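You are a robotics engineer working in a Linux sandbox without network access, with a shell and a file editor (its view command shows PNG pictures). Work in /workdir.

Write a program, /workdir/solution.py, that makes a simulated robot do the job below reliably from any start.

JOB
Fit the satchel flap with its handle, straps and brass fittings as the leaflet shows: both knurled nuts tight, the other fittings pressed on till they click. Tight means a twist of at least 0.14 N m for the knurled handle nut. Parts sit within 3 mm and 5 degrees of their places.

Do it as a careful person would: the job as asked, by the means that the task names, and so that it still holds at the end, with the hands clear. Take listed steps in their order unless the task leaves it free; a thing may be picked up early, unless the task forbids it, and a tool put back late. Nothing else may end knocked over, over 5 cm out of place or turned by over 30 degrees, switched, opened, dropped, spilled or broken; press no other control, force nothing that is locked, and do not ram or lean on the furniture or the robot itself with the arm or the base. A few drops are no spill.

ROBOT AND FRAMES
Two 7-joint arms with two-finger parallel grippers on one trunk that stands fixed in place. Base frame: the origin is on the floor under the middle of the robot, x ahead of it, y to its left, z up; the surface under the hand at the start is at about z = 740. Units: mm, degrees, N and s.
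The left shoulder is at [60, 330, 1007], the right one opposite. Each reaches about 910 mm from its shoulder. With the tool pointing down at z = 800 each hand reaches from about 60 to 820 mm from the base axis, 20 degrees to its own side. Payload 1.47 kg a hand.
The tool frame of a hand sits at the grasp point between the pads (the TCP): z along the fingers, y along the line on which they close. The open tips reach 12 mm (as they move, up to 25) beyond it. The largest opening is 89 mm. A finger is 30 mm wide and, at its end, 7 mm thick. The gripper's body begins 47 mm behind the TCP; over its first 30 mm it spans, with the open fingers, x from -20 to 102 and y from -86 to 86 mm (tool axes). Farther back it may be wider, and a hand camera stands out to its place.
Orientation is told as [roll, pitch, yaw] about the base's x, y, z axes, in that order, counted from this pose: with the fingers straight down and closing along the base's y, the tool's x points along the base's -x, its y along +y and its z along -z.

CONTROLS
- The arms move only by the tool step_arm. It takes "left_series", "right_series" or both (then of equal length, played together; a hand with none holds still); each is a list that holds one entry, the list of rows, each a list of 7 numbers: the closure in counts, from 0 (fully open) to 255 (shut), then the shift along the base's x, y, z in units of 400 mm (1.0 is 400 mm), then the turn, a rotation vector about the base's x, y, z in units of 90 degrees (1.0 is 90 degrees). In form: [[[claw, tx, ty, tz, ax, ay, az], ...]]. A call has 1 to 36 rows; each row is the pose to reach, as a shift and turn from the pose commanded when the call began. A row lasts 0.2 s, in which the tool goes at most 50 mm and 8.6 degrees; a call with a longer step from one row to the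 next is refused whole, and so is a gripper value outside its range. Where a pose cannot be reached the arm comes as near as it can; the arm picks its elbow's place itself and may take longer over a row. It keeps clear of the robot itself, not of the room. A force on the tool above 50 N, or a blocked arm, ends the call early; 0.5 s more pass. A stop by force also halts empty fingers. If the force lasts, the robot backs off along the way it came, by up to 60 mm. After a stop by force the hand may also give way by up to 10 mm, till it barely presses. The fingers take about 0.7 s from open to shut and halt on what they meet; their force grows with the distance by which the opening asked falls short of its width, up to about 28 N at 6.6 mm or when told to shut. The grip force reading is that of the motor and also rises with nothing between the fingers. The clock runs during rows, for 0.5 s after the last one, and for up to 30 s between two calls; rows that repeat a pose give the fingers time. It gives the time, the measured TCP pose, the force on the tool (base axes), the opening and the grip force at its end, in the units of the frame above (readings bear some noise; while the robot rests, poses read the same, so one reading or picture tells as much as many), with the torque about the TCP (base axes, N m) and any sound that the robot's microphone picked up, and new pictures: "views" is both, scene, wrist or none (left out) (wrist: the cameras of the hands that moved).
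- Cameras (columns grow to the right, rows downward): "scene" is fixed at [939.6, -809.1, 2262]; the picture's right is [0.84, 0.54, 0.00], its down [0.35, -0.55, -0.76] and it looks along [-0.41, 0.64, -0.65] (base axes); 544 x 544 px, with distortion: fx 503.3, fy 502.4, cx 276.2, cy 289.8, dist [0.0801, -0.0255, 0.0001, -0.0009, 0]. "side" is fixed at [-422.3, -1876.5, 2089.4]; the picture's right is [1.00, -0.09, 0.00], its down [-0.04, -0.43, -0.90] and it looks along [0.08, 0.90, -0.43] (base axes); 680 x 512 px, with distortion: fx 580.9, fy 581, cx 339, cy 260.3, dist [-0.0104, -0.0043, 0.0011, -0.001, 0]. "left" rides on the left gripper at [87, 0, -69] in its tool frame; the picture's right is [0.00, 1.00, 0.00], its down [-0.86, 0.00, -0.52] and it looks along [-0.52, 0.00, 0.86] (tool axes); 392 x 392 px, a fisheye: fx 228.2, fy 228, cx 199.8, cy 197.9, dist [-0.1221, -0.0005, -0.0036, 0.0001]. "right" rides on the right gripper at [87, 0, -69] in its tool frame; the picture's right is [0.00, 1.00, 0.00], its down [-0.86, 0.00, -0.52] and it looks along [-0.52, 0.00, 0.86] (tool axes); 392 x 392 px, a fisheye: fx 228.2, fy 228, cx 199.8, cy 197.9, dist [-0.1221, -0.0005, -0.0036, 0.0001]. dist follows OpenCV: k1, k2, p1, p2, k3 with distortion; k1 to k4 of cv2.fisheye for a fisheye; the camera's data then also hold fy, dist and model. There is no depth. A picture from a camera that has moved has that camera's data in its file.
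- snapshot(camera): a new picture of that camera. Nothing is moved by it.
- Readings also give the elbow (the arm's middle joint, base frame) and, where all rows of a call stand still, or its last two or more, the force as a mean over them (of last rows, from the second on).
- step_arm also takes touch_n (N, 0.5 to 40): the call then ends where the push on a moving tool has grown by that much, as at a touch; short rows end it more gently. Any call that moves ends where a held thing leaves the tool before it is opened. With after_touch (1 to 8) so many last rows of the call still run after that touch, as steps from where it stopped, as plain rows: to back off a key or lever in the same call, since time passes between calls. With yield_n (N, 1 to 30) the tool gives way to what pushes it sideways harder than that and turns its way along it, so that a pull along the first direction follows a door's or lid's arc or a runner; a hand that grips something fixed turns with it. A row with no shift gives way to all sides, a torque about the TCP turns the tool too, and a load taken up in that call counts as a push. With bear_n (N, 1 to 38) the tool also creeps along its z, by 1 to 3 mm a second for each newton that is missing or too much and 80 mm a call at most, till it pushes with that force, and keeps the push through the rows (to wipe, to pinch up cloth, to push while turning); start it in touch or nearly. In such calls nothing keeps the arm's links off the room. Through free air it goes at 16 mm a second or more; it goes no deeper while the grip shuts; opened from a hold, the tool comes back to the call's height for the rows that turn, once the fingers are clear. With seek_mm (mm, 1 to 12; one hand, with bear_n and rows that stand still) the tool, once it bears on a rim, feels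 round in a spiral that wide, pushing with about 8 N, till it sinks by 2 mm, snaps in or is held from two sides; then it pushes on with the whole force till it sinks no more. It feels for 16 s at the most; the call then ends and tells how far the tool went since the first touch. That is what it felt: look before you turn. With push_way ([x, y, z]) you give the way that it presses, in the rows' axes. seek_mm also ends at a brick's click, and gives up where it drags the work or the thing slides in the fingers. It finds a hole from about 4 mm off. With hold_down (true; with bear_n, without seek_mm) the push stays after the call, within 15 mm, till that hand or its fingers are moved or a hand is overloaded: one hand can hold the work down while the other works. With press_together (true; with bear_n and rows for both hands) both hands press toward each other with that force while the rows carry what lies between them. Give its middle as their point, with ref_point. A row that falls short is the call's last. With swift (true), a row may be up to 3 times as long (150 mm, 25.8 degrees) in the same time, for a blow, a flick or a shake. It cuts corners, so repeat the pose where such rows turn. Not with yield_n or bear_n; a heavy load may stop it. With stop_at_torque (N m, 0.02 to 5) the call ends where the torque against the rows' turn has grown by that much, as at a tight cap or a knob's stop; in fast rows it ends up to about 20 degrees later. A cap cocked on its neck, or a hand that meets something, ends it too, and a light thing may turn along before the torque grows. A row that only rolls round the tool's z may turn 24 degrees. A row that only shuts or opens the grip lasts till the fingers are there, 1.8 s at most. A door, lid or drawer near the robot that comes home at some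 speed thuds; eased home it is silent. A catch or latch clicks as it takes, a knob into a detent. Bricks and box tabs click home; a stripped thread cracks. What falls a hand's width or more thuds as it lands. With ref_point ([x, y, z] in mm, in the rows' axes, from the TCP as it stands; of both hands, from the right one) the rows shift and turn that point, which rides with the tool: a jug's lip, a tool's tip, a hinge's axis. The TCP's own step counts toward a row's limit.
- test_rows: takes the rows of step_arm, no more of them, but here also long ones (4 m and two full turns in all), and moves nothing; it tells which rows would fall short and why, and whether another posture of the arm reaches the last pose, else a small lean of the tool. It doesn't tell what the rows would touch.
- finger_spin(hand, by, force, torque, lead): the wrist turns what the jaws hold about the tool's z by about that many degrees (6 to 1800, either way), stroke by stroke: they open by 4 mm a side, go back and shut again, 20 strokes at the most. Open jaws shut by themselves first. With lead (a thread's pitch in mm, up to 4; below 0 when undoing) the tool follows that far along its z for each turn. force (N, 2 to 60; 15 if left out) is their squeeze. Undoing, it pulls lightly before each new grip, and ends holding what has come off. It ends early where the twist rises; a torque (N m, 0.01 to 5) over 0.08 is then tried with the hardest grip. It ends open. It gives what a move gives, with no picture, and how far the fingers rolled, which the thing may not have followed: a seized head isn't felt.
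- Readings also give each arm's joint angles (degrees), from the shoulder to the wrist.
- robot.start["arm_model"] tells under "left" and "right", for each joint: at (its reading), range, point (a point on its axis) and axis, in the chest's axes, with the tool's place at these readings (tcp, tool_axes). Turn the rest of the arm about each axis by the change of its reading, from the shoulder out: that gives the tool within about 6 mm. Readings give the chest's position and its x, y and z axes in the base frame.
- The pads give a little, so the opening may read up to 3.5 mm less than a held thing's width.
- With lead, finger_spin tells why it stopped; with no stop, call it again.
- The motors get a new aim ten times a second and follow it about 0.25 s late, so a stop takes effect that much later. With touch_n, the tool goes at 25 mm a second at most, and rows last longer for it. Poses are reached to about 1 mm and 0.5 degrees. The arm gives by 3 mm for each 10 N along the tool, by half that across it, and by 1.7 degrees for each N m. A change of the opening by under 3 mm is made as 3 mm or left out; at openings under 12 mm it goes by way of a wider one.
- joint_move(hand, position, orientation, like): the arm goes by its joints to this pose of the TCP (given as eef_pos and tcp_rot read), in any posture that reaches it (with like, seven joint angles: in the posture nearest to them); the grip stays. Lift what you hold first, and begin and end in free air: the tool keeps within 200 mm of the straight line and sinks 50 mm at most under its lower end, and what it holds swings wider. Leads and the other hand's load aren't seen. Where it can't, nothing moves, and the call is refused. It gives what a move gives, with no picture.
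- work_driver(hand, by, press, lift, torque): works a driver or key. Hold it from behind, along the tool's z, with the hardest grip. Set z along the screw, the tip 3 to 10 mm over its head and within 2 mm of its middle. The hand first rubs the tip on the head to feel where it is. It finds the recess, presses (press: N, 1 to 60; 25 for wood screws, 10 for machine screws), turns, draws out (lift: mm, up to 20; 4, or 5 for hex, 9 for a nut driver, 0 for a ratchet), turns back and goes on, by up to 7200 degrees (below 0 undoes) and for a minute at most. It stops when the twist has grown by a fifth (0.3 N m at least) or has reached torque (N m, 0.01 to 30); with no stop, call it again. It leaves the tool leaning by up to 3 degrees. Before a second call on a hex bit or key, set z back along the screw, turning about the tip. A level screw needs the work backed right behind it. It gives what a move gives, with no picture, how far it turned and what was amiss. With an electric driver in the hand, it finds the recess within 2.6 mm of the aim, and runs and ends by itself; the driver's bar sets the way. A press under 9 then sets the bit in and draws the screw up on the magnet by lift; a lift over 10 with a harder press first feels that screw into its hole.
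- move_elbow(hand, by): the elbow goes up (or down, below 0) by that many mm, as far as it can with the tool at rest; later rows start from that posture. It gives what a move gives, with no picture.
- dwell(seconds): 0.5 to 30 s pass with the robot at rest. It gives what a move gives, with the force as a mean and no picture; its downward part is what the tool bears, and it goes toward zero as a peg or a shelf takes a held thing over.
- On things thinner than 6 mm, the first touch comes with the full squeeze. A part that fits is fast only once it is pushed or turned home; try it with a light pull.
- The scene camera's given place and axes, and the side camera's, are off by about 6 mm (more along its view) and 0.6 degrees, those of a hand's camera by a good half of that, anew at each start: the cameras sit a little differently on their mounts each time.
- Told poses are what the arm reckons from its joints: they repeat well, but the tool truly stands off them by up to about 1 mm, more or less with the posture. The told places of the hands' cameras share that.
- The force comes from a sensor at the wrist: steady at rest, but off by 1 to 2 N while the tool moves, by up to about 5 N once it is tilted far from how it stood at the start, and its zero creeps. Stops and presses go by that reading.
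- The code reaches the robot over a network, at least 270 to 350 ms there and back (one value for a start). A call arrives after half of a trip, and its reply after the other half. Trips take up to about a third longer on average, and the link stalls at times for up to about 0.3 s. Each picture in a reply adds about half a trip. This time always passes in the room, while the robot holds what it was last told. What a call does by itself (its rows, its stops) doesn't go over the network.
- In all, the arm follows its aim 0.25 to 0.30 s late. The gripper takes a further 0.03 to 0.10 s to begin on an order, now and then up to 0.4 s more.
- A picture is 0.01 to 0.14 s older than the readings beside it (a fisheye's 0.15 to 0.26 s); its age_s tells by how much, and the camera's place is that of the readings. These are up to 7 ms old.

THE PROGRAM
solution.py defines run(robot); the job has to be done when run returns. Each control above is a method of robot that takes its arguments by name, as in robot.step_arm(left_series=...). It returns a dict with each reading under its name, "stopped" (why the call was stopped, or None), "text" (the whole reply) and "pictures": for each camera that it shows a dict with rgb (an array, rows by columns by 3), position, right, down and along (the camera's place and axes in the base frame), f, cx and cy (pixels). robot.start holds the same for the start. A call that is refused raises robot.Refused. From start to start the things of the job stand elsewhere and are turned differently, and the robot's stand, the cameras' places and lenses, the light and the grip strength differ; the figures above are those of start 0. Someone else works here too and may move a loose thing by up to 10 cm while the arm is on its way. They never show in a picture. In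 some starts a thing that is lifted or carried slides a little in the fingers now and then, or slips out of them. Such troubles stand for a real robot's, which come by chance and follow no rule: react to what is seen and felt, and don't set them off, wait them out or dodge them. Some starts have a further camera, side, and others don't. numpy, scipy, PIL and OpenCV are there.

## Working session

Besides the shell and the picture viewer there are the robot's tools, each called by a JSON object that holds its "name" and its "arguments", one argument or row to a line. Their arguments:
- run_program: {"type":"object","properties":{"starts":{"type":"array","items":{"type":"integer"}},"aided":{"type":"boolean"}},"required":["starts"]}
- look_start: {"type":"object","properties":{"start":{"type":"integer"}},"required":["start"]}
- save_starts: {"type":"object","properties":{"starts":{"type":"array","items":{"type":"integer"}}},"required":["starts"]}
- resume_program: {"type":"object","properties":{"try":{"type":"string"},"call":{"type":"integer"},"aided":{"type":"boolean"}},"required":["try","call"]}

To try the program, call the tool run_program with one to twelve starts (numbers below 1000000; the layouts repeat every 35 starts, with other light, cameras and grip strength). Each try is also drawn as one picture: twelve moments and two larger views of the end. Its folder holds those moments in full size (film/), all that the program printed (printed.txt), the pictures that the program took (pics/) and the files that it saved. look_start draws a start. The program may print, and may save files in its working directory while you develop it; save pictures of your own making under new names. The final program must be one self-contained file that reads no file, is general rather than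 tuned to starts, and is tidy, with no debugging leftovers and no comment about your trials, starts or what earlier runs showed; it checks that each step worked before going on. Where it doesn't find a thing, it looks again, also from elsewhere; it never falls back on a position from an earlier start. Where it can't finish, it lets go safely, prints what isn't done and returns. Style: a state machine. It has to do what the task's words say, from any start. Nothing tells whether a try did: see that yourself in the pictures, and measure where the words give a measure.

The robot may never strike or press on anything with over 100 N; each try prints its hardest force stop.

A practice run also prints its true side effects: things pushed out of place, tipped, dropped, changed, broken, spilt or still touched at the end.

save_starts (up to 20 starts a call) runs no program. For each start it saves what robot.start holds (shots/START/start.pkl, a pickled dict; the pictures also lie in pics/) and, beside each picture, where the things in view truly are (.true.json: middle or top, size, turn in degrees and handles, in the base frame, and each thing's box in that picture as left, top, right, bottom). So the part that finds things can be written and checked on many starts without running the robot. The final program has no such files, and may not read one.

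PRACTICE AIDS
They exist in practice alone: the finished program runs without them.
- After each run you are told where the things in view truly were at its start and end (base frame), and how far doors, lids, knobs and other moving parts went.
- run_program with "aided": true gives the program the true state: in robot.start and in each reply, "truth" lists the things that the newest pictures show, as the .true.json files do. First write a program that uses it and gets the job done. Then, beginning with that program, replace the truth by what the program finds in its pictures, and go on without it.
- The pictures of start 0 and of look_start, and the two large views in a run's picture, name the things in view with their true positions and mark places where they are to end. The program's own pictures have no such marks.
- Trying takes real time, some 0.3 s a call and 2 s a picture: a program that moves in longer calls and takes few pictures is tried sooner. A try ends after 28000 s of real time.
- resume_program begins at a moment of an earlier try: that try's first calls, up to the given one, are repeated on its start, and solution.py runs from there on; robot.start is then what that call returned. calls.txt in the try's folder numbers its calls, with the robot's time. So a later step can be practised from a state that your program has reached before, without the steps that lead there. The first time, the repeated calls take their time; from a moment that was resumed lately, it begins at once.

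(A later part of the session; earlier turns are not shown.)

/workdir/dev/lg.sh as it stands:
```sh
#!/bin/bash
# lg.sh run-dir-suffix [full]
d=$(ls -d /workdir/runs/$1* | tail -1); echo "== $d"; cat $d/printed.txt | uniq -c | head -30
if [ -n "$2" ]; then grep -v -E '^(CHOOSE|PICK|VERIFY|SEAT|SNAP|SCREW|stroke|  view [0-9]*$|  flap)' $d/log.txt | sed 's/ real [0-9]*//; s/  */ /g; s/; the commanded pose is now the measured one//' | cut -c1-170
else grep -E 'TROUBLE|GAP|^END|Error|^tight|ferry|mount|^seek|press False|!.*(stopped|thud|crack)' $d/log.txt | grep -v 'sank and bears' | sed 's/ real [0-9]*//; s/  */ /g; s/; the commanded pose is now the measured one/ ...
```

{"name": "run_program", "arguments": {
  "starts": [5,9,7,11,18,2],
  "aided": true
}}

```text
start 5: the simulator could not run this start; take another

start 9: the program ran to its end; ended at 247 s after 96 calls; force stops 0; side effects: none; picture: runs/029_start9/film.png
truly, at the start (base frame, mm): satchel flap middle [414.0, 229.0, 753.0], turned -84.0 degrees; handle bar middle [480.0, 449.0, 756.0], turned 0.0 degrees; pointed strap middle [481.0, 509.0, 756.0], turned -90.0 degrees; pointed strap middle [481.0, 569.0, 756.0], turned -90.0 degrees; ring tab middle [399.0, -28.0, 758.0], turned 21.0 degrees; ring tab middle [421.0, -84.0, 758.0], turned 21.0 degrees; rolled handle middle [228.0, 272.0, 765.0], turned 74.0 degrees; knurled handle nut middle [263.0, 49.0, 748.0], turned 23.0 degrees; strap keeper middle [299.0, -109.0, 744.0], turned 169.0 degrees; knurled handle nut middle [436.0, 38.0, 748.0], turned 5.0 degrees; strap keeper middle [267.0, 101.0, 744.0], turned -90.0 degrees; rivet cap middle [481.0, -242.0, 745.0], turned -29.0 degrees; rivet cap middle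 [357.0, -143.0, 745.0], turned 56.0 degrees; rivet cap middle [230.0, -134.0, 745.0], turned -147.0 degrees; rivet cap middle [215.0, 42.0, 745.0], turned -91.0 degrees; rivet cap middle [400.0, -233.0, 745.0], turned 137.0 degrees
truly, at the end (base frame, mm): satchel flap middle [412.0, 231.0, 753.0], turned -83.0 degrees; handle bar middle [483.0, 238.0, 747.0], turned -83.0 degrees; pointed strap middle [481.0, 509.0, 756.0], turned -90.0 degrees; pointed strap middle [481.0, 569.0, 756.0], turned -90.0 degrees; ring tab middle [494.0, 126.0, 753.0], turned -83.0 degrees; ring tab middle [470.0, 353.0, 753.0], turned 96.0 degrees; rolled handle middle [228.0, 272.0, 765.0], turned 74.0 degrees; knurled handle nut middle [263.0, 49.0, 748.0], turned 23.0 degrees; strap keeper middle [299.0, -109.0, 744.0], turned 169.0 degrees; knurled handle nut middle [436.0, 38.0, 748.0], turned 5.0 degrees; strap keeper middle [267.0, 101.0, 744.0], turned -90.0 degrees; rivet cap middle [215.0, 42.0, 745.0], turned -91.0 degrees; rivet cap middle [535.0, -52.0, 745.0], turned 88.0 degrees; oval turn lock middle [470.0, -146.0, 749.0], turned 2.0 degrees; name card frame middle [310.0, -227.0, 744.0], turned 92.0 degrees; strap rest middle [480.0, 509.0, 747.0], turned -90.0 degrees
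approach: the right arm fell short of its aim
search: the right arm fell short of its aim
search: the right arm fell short of its aim
search: the right arm fell short of its aim
survey: the right arm fell short of its aim
survey: the right arm fell short of its aim
survey: the right arm fell short of its aim
survey: the right arm fell short of its aim
survey: the right arm fell short of its aim
survey: the right arm fell short of its aim
survey: the right arm fell short of its aim
survey: the right arm fell short of its aim
finish: the right arm fell short of its aim
not done: rolled handle
not done: knurled handle nut
not done: knurled handle nut
not done: pointed strap
not done: pointed strap
not done: rivet cap
not done: rivet cap
not done: rivet cap
not done: rivet cap
not done: rivet cap
not done: rivet cap
not done: strap keeper
not done: strap keeper
not done: name card frame
not done: oval turn lock

start 7: the program ran to its end; ended at 1150 s after 348 calls; force stops 0; side effects: bag nut1 on the floor; picture: runs/029_start7/film.png
truly, at the start (base frame, mm): satchel flap middle [590.0, 276.0, 753.0], turned 90.0 degrees; handle bar middle [547.0, 470.0, 756.0], turned 0.0 degrees; pointed strap middle [548.0, 530.0, 756.0], turned -90.0 degrees; pointed strap middle [547.0, 590.0, 756.0], turned -90.0 degrees; ring tab middle [828.0, 106.0, 758.0], turned 2.0 degrees; ring tab middle [831.0, 46.0, 758.0], turned 2.0 degrees; rolled handle middle [447.0, 262.0, 765.0], turned -88.0 degrees; knurled handle nut middle [725.0, 140.0, 748.0], turned 22.0 degrees; strap keeper middle [651.0, 41.0, 744.0], turned 170.0 degrees; knurled handle nut middle [681.0, -128.0, 748.0], turned 143.0 degrees; strap keeper middle [857.0, -36.0, 744.0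], turned 44.0 degrees; rivet cap middle [435.0, 85.0, 745.0], turned -37.0 degrees; rivet cap middle [620.0, -240.0, 745.0], turned 69.0 degrees; rivet cap middle [397.0, 221.0, 745.0], turned 178.0 degrees; rivet cap middle [423.0, -122.0, 745.0], turned -12.0 degrees; oval turn lock middle [455.0, -52.0, 749.0], turned -96.0 degrees
truly, at the end (base frame, mm): satchel flap middle [590.0, 293.0, 753.0], turned 87.0 degrees; handle bar middle [520.0, 296.0, 747.0], turned -93.0 degrees; pointed strap middle [548.0, 530.0, 756.0], turned -90.0 degrees; pointed strap middle [547.0, 590.0, 756.0], turned -90.0 degrees; ring tab middle [526.0, 410.0, 753.0], turned 87.0 degrees; ring tab middle [515.0, 182.0, 753.0], turned -92.0 degrees; rolled handle middle [521.0, 296.0, 778.0], turned -93.0 degrees; knurled handle nut middle [524.0, 382.0, 765.0], turned -59.0 degrees; strap keeper middle [651.0, 41.0, 744.0], turned 170.0 degrees; knurled handle nut middle [225.0, 239.0, 10.0], turned 12.0 degrees; strap keeper middle [857.0, -36.0, 744.0], turned 44.0 degrees; rivet cap middle [642.0, 87.0, 745.0], turned 5.0 degrees; rivet cap middle [704.0, 60.0, 745.0], turned -16.0 degrees; rivet cap middle [435.0, 85.0, 745.0], turned -37.0 degrees; rivet cap middle [620.0, -240.0, 745.0], turned 69.0 degrees; rivet cap middle [390.0, 218.0, 745.0], turned -175.0 degrees
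align: the part slipped out of the fingers
screw: the nut has come off its post
verify: the knurled handle nut does not sit at its place
choose: no knurled handle nut is to be seen
choose: no knurled handle nut is to be seen
choose: no knurled handle nut is to be seen
choose: no knurled handle nut is to be seen
choose: no knurled handle nut is to be seen
choose: no knurled handle nut is to be seen
choose: no knurled handle nut is to be seen
choose: no knurled handle nut is to be seen
choose: no knurled handle nut is to be seen
not done: knurled handle nut
not done: pointed strap
not done: pointed strap
not done: rivet cap
not done: rivet cap
not done: rivet cap
not done: rivet cap
not done: rivet cap
not done: rivet cap
not done: strap keeper
not done: strap keeper
not done: name card frame
not done: oval turn lock

start 11: the program did not end by itself; ended at 54 s after 14 calls; force stops 0; side effects: none; picture: runs/029_start11/film.png
truly, at the start (base frame, mm): satchel flap middle [713.0, 347.0, 753.0], turned -91.0 degrees; handle bar middle [718.0, 584.0, 756.0], turned 15.0 degrees; pointed strap middle [703.0, 643.0, 756.0], turned -75.0 degrees; pointed strap middle [687.0, 701.0, 756.0], turned -75.0 degrees; ring tab middle [694.0, 118.0, 758.0], turned -35.0 degrees; ring tab middle [659.0, 69.0, 758.0], turned -35.0 degrees; rolled handle middle [550.0, 423.0, 765.0], turned -87.0 degrees; knurled handle nut middle [433.0, 388.0, 748.0], turned 128.0 degrees; strap keeper middle [831.0, 160.0, 744.0], turned -60.0 degrees; knurled handle nut middle [726.0, -93.0, 748.0], turned -67.0 degrees; strap keeper middle [633.0, -44.0, 744.0], turned 64.0 degrees; rivet cap middle [481.0, -20.0, 745.0], turned 65.0 degrees; rivet cap middle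 [504.0, 378.0, 745.0], turned -106.0 degrees; rivet cap middle [479.0, 316.0, 745.0], turned 123.0 degrees; rivet cap middle [473.0, 272.0, 745.0], turned 123.0 degrees; oval turn lock middle [568.0, -90.0, 749.0], turned -96.0 degrees
truly, at the end (base frame, mm): satchel flap middle [713.0, 347.0, 753.0], turned -91.0 degrees; handle bar middle [718.0, 584.0, 756.0], turned 15.0 degrees; pointed strap middle [703.0, 643.0, 756.0], turned -75.0 degrees; pointed strap middle [687.0, 701.0, 756.0], turned -75.0 degrees; ring tab middle [694.0, 118.0, 758.0], turned -35.0 degrees; ring tab middle [659.0, 69.0, 758.0], turned -35.0 degrees; rolled handle middle [550.0, 423.0, 765.0], turned -87.0 degrees; knurled handle nut middle [433.0, 388.0, 748.0], turned 128.0 degrees; strap keeper middle [831.0, 160.0, 744.0], turned -60.0 degrees; knurled handle nut middle [726.0, -93.0, 748.0], turned -67.0 degrees; strap keeper middle [633.0, -44.0, 744.0], turned 64.0 degrees; rivet cap middle [481.0, -20.0, 745.0], turned 65.0 degrees; rivet cap middle [504.0, 378.0, 745.0], turned -106.0 degrees; rivet cap middle [479.0, 316.0, 745.0], turned 123.0 degrees; rivet cap middle [473.0, 272.0, 745.0], turned 123.0 degrees; rivet cap middle [811.0, -73.0, 745.0], turned -43.0 degrees

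start 18: the program ran to its end; ended at 982 s after 220 calls; force stops 0; side effects: none; picture: runs/029_start18/film.png
truly, at the start (base frame, mm): satchel flap middle [662.0, 231.0, 753.0], turned -90.0 degrees; handle bar middle [615.0, 444.0, 756.0], turned -12.0 degrees; pointed strap middle [629.0, 503.0, 756.0], turned -102.0 degrees; pointed strap middle [641.0, 561.0, 756.0], turned -102.0 degrees; ring tab middle [720.0, 27.0, 758.0], turned -29.0 degrees; ring tab middle [691.0, -25.0, 758.0], turned -29.0 degrees; rolled handle middle [470.0, 8.0, 765.0], turned -98.0 degrees; knurled handle nut middle [519.0, -177.0, 748.0], turned -178.0 degrees; strap keeper middle [523.0, 108.0, 744.0], turned 106.0 degrees; knurled handle nut middle [399.0, -52.0, 748.0], turned 148.0 degrees; strap keeper middle [884.0, -67.0, 744.0], turned 26.0 degrees; rivet cap middle [623.0, -182.0, 745.0], turned 146.0 degrees; rivet cap middle [558.0, -135.0, 745.0], turned 135.0 degrees; rivet cap middle [763.0, -122.0, 745.0], turned 2.0 degrees; rivet cap middle [505.0, -123.0, 745.0], turned -62.0 degrees; rivet cap middle [425.0, -170.0, 745.0], turned 138.0 degrees
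truly, at the end (base frame, mm): satchel flap middle [662.0, 232.0, 753.0], turned -90.0 degrees; handle bar middle [732.0, 233.0, 747.0], turned -90.0 degrees; pointed strap middle [629.0, 503.0, 756.0], turned -102.0 degrees; pointed strap middle [641.0, 561.0, 756.0], turned -102.0 degrees; ring tab middle [740.0, 349.0, 760.0], turned 114.0 degrees; ring tab middle [733.0, 119.0, 753.0], turned -90.0 degrees; rolled handle middle [470.0, 8.0, 765.0], turned -98.0 degrees; knurled handle nut middle [519.0, -177.0, 748.0], turned -178.0 degrees; strap keeper middle [523.0, 108.0, 744.0], turned 106.0 degrees; knurled handle nut middle [399.0, -52.0, 748.0], turned 148.0 degrees; strap keeper middle [884.0, -67.0, 744.0], turned 26.0 degrees; rivet cap middle [748.0, -90.0, 745.0], turned -20.0 degrees; rivet cap middle [623.0, -182.0, 745.0], turned 146.0 degrees; rivet cap middle [763.0, -122.0, 745.0], turned 2.0 degrees; oval turn lock middle [597.0, -241.0, 749.0], turned -8.0 degrees; name card frame middle [583.0, -44.0, 744.0], turned -12.0 degrees
pick: the part slipped out of the fingers
align: the part slipped out of the fingers
pick: the fingers did not close on the ring tab
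choose: no ring tab is to be seen
choose: no ring tab is to be seen
choose: no ring tab is to be seen
choose: no ring tab is to be seen
choose: no ring tab is to be seen
choose: no ring tab is to be seen
choose: no ring tab is to be seen
choose: no ring tab is to be seen
choose: no ring tab is to be seen
choose: no ring tab is to be seen
not done: ring tab
not done: rolled handle
not done: knurled handle nut
not done: knurled handle nut
not done: pointed strap
not done: pointed strap
not done: rivet cap
not done: rivet cap
not done: rivet cap
not done: rivet cap
not done: rivet cap
not done: rivet cap
not done: strap keeper
not done: strap keeper
not done: name card frame
not done: oval turn lock

start 2: the program ran to its end; ended at 1191 s after 437 calls; force stops 0; side effects: none; picture: runs/029_start2/film.png
truly, at the start (base frame, mm): satchel flap middle [572.0, 201.0, 753.0], turned -82.0 degrees; handle bar middle [553.0, 439.0, 756.0], turned 1.0 degrees; pointed strap middle [552.0, 499.0, 756.0], turned -89.0 degrees; pointed strap middle [551.0, 559.0, 756.0], turned -89.0 degrees; ring tab middle [570.0, -24.0, 758.0], turned -29.0 degrees; ring tab middle [540.0, -77.0, 758.0], turned -29.0 degrees; rolled handle middle [407.0, 181.0, 765.0], turned -83.0 degrees; knurled handle nut middle [621.0, -207.0, 748.0], turned 165.0 degrees; strap keeper middle [693.0, -40.0, 744.0], turned 132.0 degrees; knurled handle nut middle [659.0, -148.0, 748.0], turned 69.0 degrees; strap keeper middle [581.0, -155.0, 744.0], turned -93.0 degrees; rivet cap middle [343.0, 112.0, 745.0], turned 119.0 degrees; rivet cap middle [493.0, -214.0, 745.0], turned 56.0 degrees; rivet cap middle [344.0, -109.0, 745.0], turned 89.0 degrees; rivet cap middle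 [422.0, 370.0, 745.0], turned -83.0 degrees; oval turn lock middle [457.0, -129.0, 749.0], turned 174.0 degrees
truly, at the end (base frame, mm): satchel flap middle [573.0, 203.0, 753.0], turned -82.0 degrees; handle bar middle [642.0, 212.0, 747.0], turned -82.0 degrees; pointed strap middle [527.0, 111.0, 747.0], turned -82.0 degrees; pointed strap middle [504.0, 279.0, 747.0], turned -82.0 degrees; ring tab middle [657.0, 99.0, 753.0], turned -82.0 degrees; ring tab middle [628.0, 325.0, 753.0], turned 97.0 degrees; rolled handle middle [642.0, 213.0, 778.0], turned -82.0 degrees; knurled handle nut middle [631.0, 298.0, 765.0], turned -81.0 degrees; strap keeper middle [490.0, 278.0, 750.0], turned 97.0 degrees; knurled handle nut middle [654.0, 127.0, 765.0], turned 89.0 degrees; strap keeper middle [513.0, 109.0, 750.0], turned -83.0 degrees; rivet cap middle [658.0, 96.0, 758.0], turned 125.0 degrees; rivet cap middle [530.0, 283.0, 754.0], turned -27.0 degrees; rivet cap middle [553.0, 115.0, 754.0], turned 80.0 degrees; rivet cap middle [589.0, 120.0, 754.0], turned 128.0 degrees; rivet cap middle [627.0, 329.0, 758.0], turned 41.0 degrees
pick: the fingers did not close on the knurled handle nut
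align: the part slipped out of the fingers
```

```bash
cd /workdir; free -m; cat /sys/fs/cgroup/memory.max /sys/fs/cgroup/memory.peak /sys/fs/cgroup/memory.events 2>/dev/null; tail -3 runs/029_start11/log.txt runs/029_start5/log.txt; df -h /workdir | tail -1; head -48 runs/029_start2/prof.txt | cut -c1-140 | awk 'NR>6{print $1,$2,$4,$6}' | sed 's/\/.*solution.py//' | column -t; for s in 9 7 18 2; do dev/lg.sh 029_start$s | grep -v -E 'not done|^ *[0-9]+ ' | uniq -c | grep -v -E 'mount|no (knu|ring)'; done
```

```text
               total        used        free      shared  buff/cache   available
Mem:            3984         326        3633          13         246        3658
Swap:              0           0           0
/dev/vda        252G  2.4G   79G   3% /
      1 == /workdir/runs/029_start9
      1 seek [-1.5 4.5 -0.1 0.1 -0. ] [-0.1 0.1 0.6]
      1  move 12 right 0.0 0.0 0.0 ferry [270. -13. 740. 60.] [228.6 272.6 740. 73.4] J [-47. -13. -2.]
     13  TROUBLE Trouble('the right arm fell short of its aim')
      1 END 96 247.1 766 todo 15
      1 == /workdir/runs/029_start7
      1  move 46 left 0.0 28.0 0.0 ferry [750. 201. 740. 300.] [828.8 106.3 754. 3.2] J [ 38. 54. -27.]
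      1 seek [-0.4 -4. -0.4 -0.2 0.2] [ 0.4 -0.3 1. ]
      1  move 51 left 0.0 28.0 0.0 ferry [750. 201. 740. 300.] [831.6 46.3 754. 362.6] J [ 31. 58. -13.]
      1 seek [-2.5 4.9 -0.1 1. 0.9] [ 0.3 -0.3 0.8]
      1 tight True [ 0.04 0.02 -0.07] 14
      1  move 12 right 15.0 0.0 0.0 ferry [624. -65. 740. 0.] [ 681.8 -128.7 740. 0. ] J [-47. -13. -1.]
      1  move 12 right 15.0 0.0 0.0 ferry [624. -65. 740. 0.] [ 681.6 -128.2 740. 0. ] J [-12. 56. 49.]
      1  ! 167 ['stopped in row 10 (left hand): the held thing left the tool']
      1  TROUBLE Trouble('the part slipped out of the fingers')
      1 seek [-3.8 8.3 1.1 -0.2 -0.1] [ 0.3 0.3 -0.9]
      1 tight False [-0.04 0.2 0.04] 105
      1  ! 193 ['heard: thud, thud']
      1  TROUBLE Trouble('the nut has come off its post')
      1  TROUBLE Trouble('the knurled handle nut does not sit at its place')
      1 END 348 1150.1 1606 todo 13
      1 == /workdir/runs/029_start18
      1  ! 26 ['stopped in row 1 (left hand): the held thing left the tool']
      1  TROUBLE Trouble('the part slipped out of the fingers')
      1  move 8 left 0 0 -21 ferry [601. 30. 740. 20.] [687.3 -35.4 754. 336.1] J [34. 54. -6.]
      1 seek [ 0.9 3.2 -0.1 0.1 -0. ] [-0.4 0.1 -0.1]
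      1  ! 51 ['stopped in row 11 (left hand): the held thing left the tool']
      1  TROUBLE Trouble('the part slipped out of the fingers')
      1  move 7 left 180.0 0.0 -13.0 ferry [503. 408. 740. 200.] [734.4 353.8 747. 103.3] J [-4. 50. 3.]
      1  TROUBLE Trouble('the fingers did not close on the ring tab')
      1 END 220 981.4 1426 todo 16
      1 == /workdir/runs/029_start2
      1 seek [ 0.3 0.2 -0.2 -0.9 -0. ] [1.2 1.2 7.4]
      1  move 12 right 15.0 0.0 0.0 ferry [ 537. -169. 740. 0.] [ 659. -148.5 740. 0. ] J [-47. -13. -2.]
      1  move 12 right 15.0 0.0 0.0 ferry [ 537. -169. 740. 0.] [ 658.7 -149.2 740. 0. ] J [-18. 51. 50.]
      1  TROUBLE Trouble('the fingers did not close on the knurled handle nut')
      1  move 13 right 30.0 0.0 0.0 ferry [663. 13. 740. 280.] [ 730.4 -142.5 740. 0. ] J [-5. 65. 47.]
      1 tight True [ 0.05 0.07 -0.07] 26
      1  move 12 right 15.0 0.0 0.0 ferry [ 537. -169. 740. 0.] [ 620.3 -207.5 740. 0. ] J [-18. 34. 36.]
      1 tight True [ 0.03 0.06 -0.12] 29
      1  ! 258 ['stopped in row 10 (left hand): the held thing left the tool']
      1  TROUBLE Trouble('the part slipped out of the fingers')
      1  move 4 left 0.0 0.0 0.0 ferry [383. 475. 740. 80.] [529. 433.7 754. 4.6] J [ 9. 15. -22.]
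      1  GAP 266 -7 [11.0, -4.0, -37.0] [385.0, 486.0, 806.0]
      1  GAP 267 -4 [8.0, -3.0, -35.0] [384.0, 487.0, 803.0]
      1  GAP 269 4 [9.0, -1.0, -35.0] [385.0, 487.0, 795.0]
      1  GAP 270 -16 [8.0, -7.0, -35.0] [382.0, 490.0, 825.0]
      1  GAP 271 -15 [8.0, -7.0, -34.0] [385.0, 486.0, 821.0]
      1  GAP 273 6 [10.0, -1.0, -35.0] [382.0, 489.0, 791.0]
      1  GAP 293 -51 [22.0, -22.0, -36.0] [415.0, 376.0, 861.0]
      1  GAP 294 -38 [27.0, -15.0, -41.0] [413.0, 375.0, 823.0]
      1  GAP 296 11 [47.0, -7.0, -56.0] [425.0, 369.0, 797.0]
      1  GAP 345 20 [48.0, -9.0, -49.0] [528.0, 363.0, 1022.0]
      1  move 38 right 0.0 10.0 0.0 ferry [ 537. -169. 740. 20.] [ 798.9 -193.9 740. 0. ] J [-0. 63. 26.]
      1  move 13 right 180.0 0.0 0.0 ferry [663. 13. 740. 200.] [691.8 -38.9 740. 132.7] J [ 8. 61. 34.]
      1 seek [-0.7 0.2 1. -0.5 0.4] [-0.1 -4.1 10.2]
      1 END 437 1191.1 1823 todo 0tail: option used in invalid context -- 3
bash: column: command not found
```

```bash
cd /workdir; dev/lg.sh 029_start7 f | awk '/call 16[0-9] /{f=1} f' | head -60 | cut -c1-140; grep -A16 'SCREW call 1[78]' runs/029_start7/log.txt | sed 's/  */ /g' | cut -c1-130
```

```text
APPROACH call 160 t 427 knurled handle nut
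 view 32 true [-1. -0.5] z 740.0 740.0 yaw 143.0 0.0 tilt 0
 move 0 left 345.0 0.0 0.0 [519. 190. 757. 300.] [624.1 -65. 740. 0. ] J [37. 54. -4.]
 grip 18.8 [-0. 0.4 -0.3 0. 0.1]
ALIGN call 166 t 449 knurled handle nut
 ! 167 ['stopped in row 10 (left hand): the held thing left the tool']
 TROUBLE Trouble('the part slipped out of the fingers')
RECOVER call 167 t 452 knurled handle nut
SEARCH call 170 t 457 knurled handle nut
 view 33 true [ 10.8 -28.8] z 738.0 768.9 yaw -154.0 58.0 tilt 90
APPROACH call 171 t 461 knurled handle nut
 view 34 true [-0.3 0.8] z 738.0 740.0 yaw -154.0 58.0 tilt 90
 move 1 left 240.0 0.0 0.0 [519. 190. 757. 405.] [ 560.6 86. 740. -302. ] J [ 37. 27. -12.]
 grip 18.4 [-0.4 -0. 0.1 -0.1 -0.1]
ALIGN call 174 t 471 knurled handle nut
 view 35 true [0.6 2.3] z 770.0 772.0 yaw -23.0 -172.2 tilt 90
held knurled handle nut [-0.17 -0.47 0. 0. ] 0.52
lower [ 0. 0.5 8.1 -0.2 -0.1] [0.4 0.4 0.1]
 ! 179 ['stopped in row 6 (left hand): it sank and bears again, or is held from two sides']
seek [-3.8 8.3 1.1 -0.2 -0.1] [ 0.3 0.3 -0.9]
tight False [-0.04 0.2 0.04] 105
 ! 193 ['heard: thud, thud']
 TROUBLE Trouble('the nut has come off its post')
RECOVER call 195 t 532 knurled handle nut
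verify knurled handle nut [-3.9 3.6 0. 0. ] 0.29
 TROUBLE Trouble('the knurled handle nut does not sit at its place')
RECOVER call 199 t 540 knurled handle nut
SEARCH call 201 t 544 knurled handle nut
SURVEY call 204 t 556 knurled handle nut
CALIBRATE call 215 t 586 
 mount [ 1.55 -0.44 -7.36 -0.09 0. -0.12] [590.3 292.5 740.9 87.4] 516
LIST_PARTS call 219 t 610 
 parts strap(548,590,754):0.43 strap(548,530,754):0.42 frame(676,-54,740):0.55 lock(455,-53,740):0.54 keeper(652,41,740):0.55 keeper(857,-38
 TROUBLE Trouble('no knurled handle nut is to be seen')
RECOVER call 219 t 610 
SURVEY call 221 t 622 
CALIBRATE call 232 t 654 
 mount [ 1.7 -0.89 -6.74 -0.11 -0.01 -0.19] [590.6 292.8 740.1 87.4] 528
LIST_PARTS call 236 t 679 
 parts strap(548,530,754):0.43 strap(548,590,754):0.43 frame(677,-54,740):0.57 lock(456,-52,740):0.55 keeper(653,41,740):0.52 keeper(860,-37
 TROUBLE Trouble('no knurled handle nut is to be seen')
RECOVER call 236 t 679 
SURVEY call 238 t 691 
CALIBRATE call 247 t 718 
 mount [ 1.79 -0.97 -6.54 -0.11 -0.02 -0.07] [590.4 292.6 740. 87.3] 529
LIST_PARTS call 251 t 743 
 parts strap(548,530,754):0.44 strap(548,590,754):0.42 frame(677,-53,740):0.57 lock(456,-53,740):0.53 keeper(652,41,740):0.47 keeper(859,-36
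 TROUBLE Trouble('no knurled handle nut is to be seen')
RECOVER call 251 t 743 
SURVEY call 253 t 756 
CALIBRATE call 264 t 788 
 mount [ 1.06 -0.72 -7.15 -0.14 0.18 -0.42] [590.4 292.7 740.8 87.7] 523
LIST_PARTS call 268 t 812 
 parts strap(548,589,754):0.43 strap(548,528,754):0.40 frame(676,-55,740):0.55 lock(455,-53,740):0.54 keeper(652,41,740):0.55 keeper(858,-37
 TROUBLE Trouble('no knurled handle nut is to be seen')
RECOVER call 268 t 812 
SURVEY call 270 t 826 
CALIBRATE call 279 t 853 
 mount [ 1.6 -0.77 -6.84 -0.1 -0.01 -0.06] [590.5 292.6 740.2 87.3] 516
LIST_PARTS call 283 t 877 
SCREW call 179 t 493 real 1073 knurled handle nut
stroke 0.47 [-0.7 -0.7 -1. ] [-0.02 0.08 0. ] [ 515.1 199. 787.2 -101.9 0.2] False
stroke 0.77 [0.4 0.4 1.2] [-0.01 0.08 0. ] [513.9 196.4 794.5 -40. -0.2] True
tight False [-0.04 0.2 0.04] 105
stroke 1.06 [-2.4 -1.2 3.3] [-0.04 0.2 0.04] [513.7 198.4 793.1 -36.8 -0.3] False
 ! 193 ['heard: thud, thud']
 TROUBLE Trouble('the nut has come off its post')
RECOVER call 195 t 532 real 1126 knurled handle nut
VERIFY call 197 t 536 real 1128 knurled handle nut
 view 36
 flap [589.3 274.3 740.4 87.4] 78
verify knurled handle nut [-3.9 3.6 0. 0. ] 0.29
 TROUBLE Trouble('the knurled handle nut does not sit at its place')
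RECOVER call 199 t 540 real 1132 knurled handle nut
SEARCH call 201 t 544 real 1134 knurled handle nut
 view 37
 view 38
```

```bash
cd /workdir; wc -l dev/p*.py dev/z_dev.py; cat dev/p0_head.py dev/p1_shapes.py
```

```text
   99 dev/p0_head.py
  152 dev/p1_shapes.py
  125 dev/p2_view.py
  164 dev/p3_find.py
  168 dev/p5_arm.py
  167 dev/p6_bench.py
  162 dev/p7_plan.py
  432 dev/p8_job.py
   18 dev/prep.py
  118 dev/z_dev.py
 1605 total
"""Fits the satchel flap with its handle, straps and brass fittings, in the leaflet's order.

Lengths are in mm and angles in degrees. A pose is (x, y, z, yaw) of a part's underside middle.
A stance is (x, y, z, facing, pitch) of a tool: its camera stands out toward facing, and pitch
leans the fingers that way, about the line on which they close.
"""
import copy
import enum
import functools
import itertools
from collections import namedtuple

import cv2
import numpy as np
from scipy.ndimage import maximum_filter1d, median_filter
from scipy.optimize import least_squares
from scipy.spatial.transform import Rotation

UP = np.array([0.0, 0.0, 1.0])
TABLE = 740.0
CAMERA_IN_TOOL = np.array([86.8, 0.0, -69.5])


class Trouble(Exception):
    """A step did not go as it was meant to."""


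def unit(v):
    v = np.asarray(v, float)
    return v / (np.linalg.norm(v, axis=-1, keepdims=True) + 1e-12)


def wrap(angle, period=360.0):
    return (angle + period / 2) % period - period / 2


def heading(yaw):
    yaw = np.radians(yaw)
    return np.stack([np.cos(yaw), np.sin(yaw), 0 * yaw], -1)


def bearing(v):
    return np.degrees(np.arctan2(v[..., 1], v[..., 0]))


def apart(a, b):
    """Distance in the table's plane."""
    return np.linalg.norm(np.asarray(a, float)[..., :2] - np.asarray(b, float)[..., :2], axis=-1)


def turn(rotvec):
    return Rotation.from_rotvec(rotvec, degrees=True).as_matrix()


def rotvec_of(matrix):
    return Rotation.from_matrix(matrix).as_rotvec(degrees=True)


def carry(poses, points):
    """Points of a part's own frame in the base frame, for one pose or an array of poses."""
    poses, points = np.asarray(poses, float), np.asarray(points, float)
    poses = poses.reshape(poses.shape[:-1] + (1,) * (points.ndim - 1) + (4,))
    c, s = np.cos(np.radians(poses[..., 3])), np.sin(np.radians(poses[..., 3]))
    x, y, z = points[..., 0], points[..., 1], points[..., 2]
    return np.stack([poses[..., 0] + c * x - s * y, poses[..., 1] + s * x + c * y, poses[..., 2] + z], -1)


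def local(pose, points):
    """Points of the base frame in a part's own frame."""
    pose = np.asarray(pose, float)
    offset, way = np.asarray(points, float) - pose[..., :3], heading(pose[..., 3])
    return np.stack([(offset * way).sum(-1), (offset * np.cross(UP, way)).sum(-1), offset[..., 2]], -1)


def compose(pose, inner):
    return np.append(carry(pose, inner[:3]), pose[3] + inner[3])


def relative(pose, outer):
    return np.append(local(pose[:4], outer[:3]), outer[3] - pose[3])


def tool_axes(stances):
    """The tool's x, y and z axes, as columns."""
    stances = np.asarray(stances, float)
    ahead, pitch = heading(stances[..., 3]), np.radians(stances[..., 4:5])
    x, z = ahead * np.cos(pitch) + UP * np.sin(pitch), ahead * np.sin(pitch) - UP * np.cos(pitch)
    return np.stack([x, np.cross(z, x), z], -1)


def stance_for(point, in_tool, facing, pitch=0.0):
    """The stances that bring a point of the tool to points of the room."""
    stances = np.stack(np.broadcast_arrays(*np.moveaxis(point, -1, 0)[:3], facing, pitch), -1).astype(float)
    stances[..., :3] -= tool_axes(stances) @ in_tool
    return stances


def raised(stance, by):
    return stance + np.asarray(by)[..., None] * (np.arange(np.shape(stance)[-1]) == 2)


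# ---------------------------------------------------------------- the things of the job

def oval(a, b, x=0.0, y=0.0):
    t = np.linspace(0, 2 * np.pi, 48, endpoint=False)
    return np.stack([x + a * np.cos(t), y + b * np.sin(t)], 1)


def slab(x0, x1, half, radii=0.5):
    """Outline of a rectangle with rounded corners, anticlockwise from its +x, +y corner."""
    corners = zip((x1, x0, x0, x1), (half, half, -half, -half), np.broadcast_to(radii, 4))
    points = []
    for k, (x, y, r) in enumerate(corners):
        t = np.radians(np.linspace(0, 90, 13) + 90 * k)
        centre = np.array([x - r * (1 if k in (0, 3) else -1), y - r * np.sign(y)])
        points.append(centre + r * np.stack([np.cos(t), np.sin(t)], 1))
    return np.vstack(points)


def along_outline(outline, spacing):
    """Evenly spread points of a closed outline, with their tangents."""
    ring = np.vstack([outline, outline[:1]])
    length = np.r_[0, np.cumsum(np.linalg.norm(np.diff(ring, axis=0), axis=1))]
    at = np.linspace(0, length[-1], max(12, int(length[-1] / spacing)), endpoint=False)

    def point(s):
        s = s % length[-1]
        return np.stack([np.interp(s, length, ring[:, 0]), np.interp(s, length, ring[:, 1]), 0 * s], 1)
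    return point(at), unit(point(at + 0.3) - point(at - 0.3))


def probes_across(outline, low, high, spacing, gap):
    """Pairs of points on either side of a prism's outline: on its top, beside its top, beside its foot."""
    points, tangents = along_outline(outline, spacing)
    out = np.cross(tangents, UP) * gap
    return np.stack([points - out + high * UP, points + out + high * UP, points + out + low * UP], 1)


class Shape:
    """A kind of thing. Its prisms (outline, low, high) and marks (outline, height) give the edges
    that are looked for, its bulk (outline, high) what else stands in the way, its probes where its
    colour ends, and sure the score from which a match counts. It looks the same again after a turn
    by period; 0 stands for round. The fingertips take it at the pose grip, where it is width wide,
    or if need be up to span farther along."""

    def __init__(self, name, colour, prisms, marks=(), bulk=(), probes=(), dome=None, period=360, grain=2.0,
                 hollow=0.0, sure=0.3, grip=(0, 0, 0, 0), width=0.0, span=10.0):
        self.name, self.colour, self.dome, self.sure = name, colour, dome, sure
        self.period, self.grain, self.hollow = period, grain, hollow
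        self.grip, self.width, self.span = np.array(grip, float), width, span
        self.sides = np.arange(0, 360, 180 if period else 15.0)
        self.bulk = [(outline, high) for outline, _, high in prisms] + list(bulk)
        self.height = max(high for _, high in self.bulk)
        self.corners = np.vstack([outline for outline, _ in self.bulk])
        self.radius = np.linalg.norm(self.corners, axis=1).max()
        spacing = np.clip(self.radius / 25, 1, 3)
        self.rims = [(*along_outline(outline, spacing), low, high) for outline, low, high in prisms]
        self.marks = [(*along_outline(outline, 0.8), z) for outline, z in marks]
        self.probes = np.vstack(probes or [probes_across(*prism, 4 * spacing, 1.5 * grain - 0.5) for prism in prisms])

    def edges(self, eye):
        """Points and tangents of the edges seen from eye, all in the thing's own frame."""
        points, tangents = [], []
        for p, t, low, high in self.rims:
            facing = (np.cross(t, UP) * unit(eye - p)).sum(1)
            shown = facing > -0.1 if self.dome else np.ones(len(p), bool)
            points += [p[shown] + high * UP, p[facing > 0.15] + low * UP]
            tangents += [t[shown], t[facing > 0.15]]
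        for p, t, z in self.marks:
            points.append(p + z * UP)
            tangents.append(t)
        if self.dome:
            radius, base, rise = self.dome
            size = np.array([radius, radius, rise])
            sight = unit((eye - base * UP) / size)
            side = unit(np.cross(sight, UP + 1e-3))
            t = np.linspace(0.15, np.pi - 0.15, 16)[:, None]
            back = np.cross(side, sight)
            points.append(base * UP + size * (side * np.cos(t) + back * np.sin(t)))
            tangents.append(unit(size * (back * np.cos(t) - side * np.sin(t))))
        return np.vstack(points), np.vstack(tangents)

    def covers(self, pose, points, margin=0.0):
        """Whether the points lie within the box around the thing, seen from above."""
        inner = local(pose, np.asarray(points)[..., :3])[..., :2]
        return ((inner > self.corners.min(0) - margin) & (inner < self.corners.max(0) + margin)).all(-1)


def holes(places, z):
    return [(oval(2.9, 2.9, x), z) for x in places]


def pegs(places, high):
    return [(oval(2.5, 2.5, side * x, y), high) for x, y in places for side in (-1, 1)]


def on_leaflet(across, up):
    """Points of a leaflet's leaning face, from the middle of its foot; its x leads away from the reader."""
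    across, up = np.broadcast_arrays(across, up)
    return np.stack([up * np.cos(np.radians(LEAFLET_SLOPE)), across, up * np.sin(np.radians(LEAFLET_SLOPE))], -1)


def leaflet_probes():
    across, up, half = np.linspace(-195, 195, 14), np.linspace(40, 220, 8), LEAFLET_SIZE[0] / 2
    pairs = [(on_leaflet(across, 6.0), on_leaflet(across, 0.0) - (7, 0, 0))]
    pairs += [(on_leaflet(side * (half - 5), up), on_leaflet(side * (half + 7), up)) for side in (-1, 1)]
    return [np.stack([inner, outer, outer], 1) for inner, outer in pairs]


LEAFLET_SIZE, LEAFLET_SLOPE = (420, 304), 60
LEAFLET = Shape('leaflet', 'white', [], bulk=[(slab(0, 240, 210), 265)], probes=leaflet_probes(), grain=6, hollow=20)
RACK = Shape('rack', 'wood', [(slab(-50, 50, 34), 0, 14)])
FLAP = Shape('satchel flap', 'red', [(slab(-145, 145, 105, (1, 1, 41, 41)), 0, 5)],
             bulk=pegs([(86, 70)], 25) + pegs([(118, 70)], 22) + pegs([(85, 5), (85, -32)], 16)
             + pegs([(67.5, -72), (102.5, -72), (14, -72), (24, -5)], 9.5),
             grain=8, sure=0.24, grip=(0, -5, 5.8, 90), width=52)
STITCHES, STITCH_HEIGHT = along_outline(slab(-140, 140, 100, (0.5, 0.5, 36, 36)), 4), 5.8
BAR = Shape('handle bar', 'dark', [(slab(-131, 131, 14, 6), 0, 4)], holes((-118, -86, 86, 118), 4),
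            period=180, grain=3, sure=0.21, grip=(0, 0, 0.5, 0), width=28, span=90)
STRAP = Shape('pointed strap', 'tan', [(np.array([[78, 11], [-61, 11], [-78, 0], [-61, -11], [78, -11.0]]), 0, 4)],
              holes((27, 64), 4), grain=3, sure=0.28, grip=(12, 0, 0.5, 0), width=22, span=54)
TAB = Shape('ring tab', 'tan', [(slab(-41, 22, 12, (0.5, 4, 4, 0.5)), 0, 4)], holes((-29, 3), 4),
            bulk=[(slab(14, 41, 16), 9)], grain=3, sure=0.28, grip=(-13, 0, 0.5, 0), width=24, span=21)
HANDLE = Shape('rolled handle', 'tan', [(slab(45, 100, 12, 8), 0, 4), (slab(-100, -45, 12, 8), 0, 4)],
               holes((-86, 86), 4), bulk=[(slab(-58, 58, 7), 22), (slab(-50, 50, 7), 38), (slab(-38, 38, 7), 51)],
               period=180, grain=3, hollow=45, sure=0.28, grip=(0, 0, 34, 0), width=14)
NUT = Shape('knurled handle nut', 'brass', [(oval(9.3, 9.3), 0, 16)], holes((0,), 16),
            period=0, hollow=6, sure=0.36, grip=(0, 0, 4, 0), width=18.6)
CAP = Shape('rivet cap', 'brass', [(oval(7, 7), 0, 6)], bulk=[(oval(5, 5), 9.5)], dome=(7, 6, 3.5),
            period=0, sure=0.3, grip=(0, 0, 1.5, 0), width=14)
KEEPER = Shape('strap keeper', 'brass', [(slab(-23, 23, 6, 1.5), 0, 8.5)],
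               period=180, sure=0.31, grip=(0, 0, 4.6, 0), width=12, span=24)
FRAME = Shape('name card frame', 'card', [(slab(-32, 32, 19, 3), 0, 8)], [(slab(-26, 26, 13), 8)],
              probes=[probes_across(slab(-26, 26, 13), 8, 8, 5, 3)],
              period=180, sure=0.35, grip=(0, 0, 2, 0), width=38, span=30)
LOCK = Shape('oval turn lock', 'brass', [(oval(22, 15), 0, 7)], bulk=[(slab(-11, 11, 3), 18)],
             period=180, sure=0.34, grip=(0, 0, 2, 0), width=30)

LARGEST_FIRST = (BAR, HANDLE, STRAP, TAB, FRAME, LOCK, KEEPER, NUT, CAP)
LEATHER, RACKED = (BAR, TAB, HANDLE, STRAP), (BAR, TAB, STRAP)

# The leaflet's steps: a part, its pose on the flap, and the height of the posts that take it.
Place = namedtuple('Place', 'shape pose posts')
PLACES = ([Place(BAR, (0, 70, 5, 0), 22), Place(TAB, (115, 70, 9, 0), 22), Place(TAB, (-115, 70, 9, 180), 22),
           Place(HANDLE, (0, 70, 13, 0), 25)]
          + [Place(NUT, (x, 70, 17, 0), 25) for x in (86, -86)]
          + [Place(STRAP, (x, -59, 5, 90), 16) for x in (85, -85)]
          + [Place(CAP, (x, 70, 13, 0), 22) for x in (118, -118)]
          + [Place(CAP, (x, y, 9, 0), 16) for x in (85, -85) for y in (5, -32)]
          + [Place(KEEPER, (x, -72, 5, 0), 9.5) for x in (85, -85)]
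          + [Place(FRAME, (0, -5, 5, 0), 9.5), Place(LOCK, (0, -72, 5, 0), 9.5)])
```

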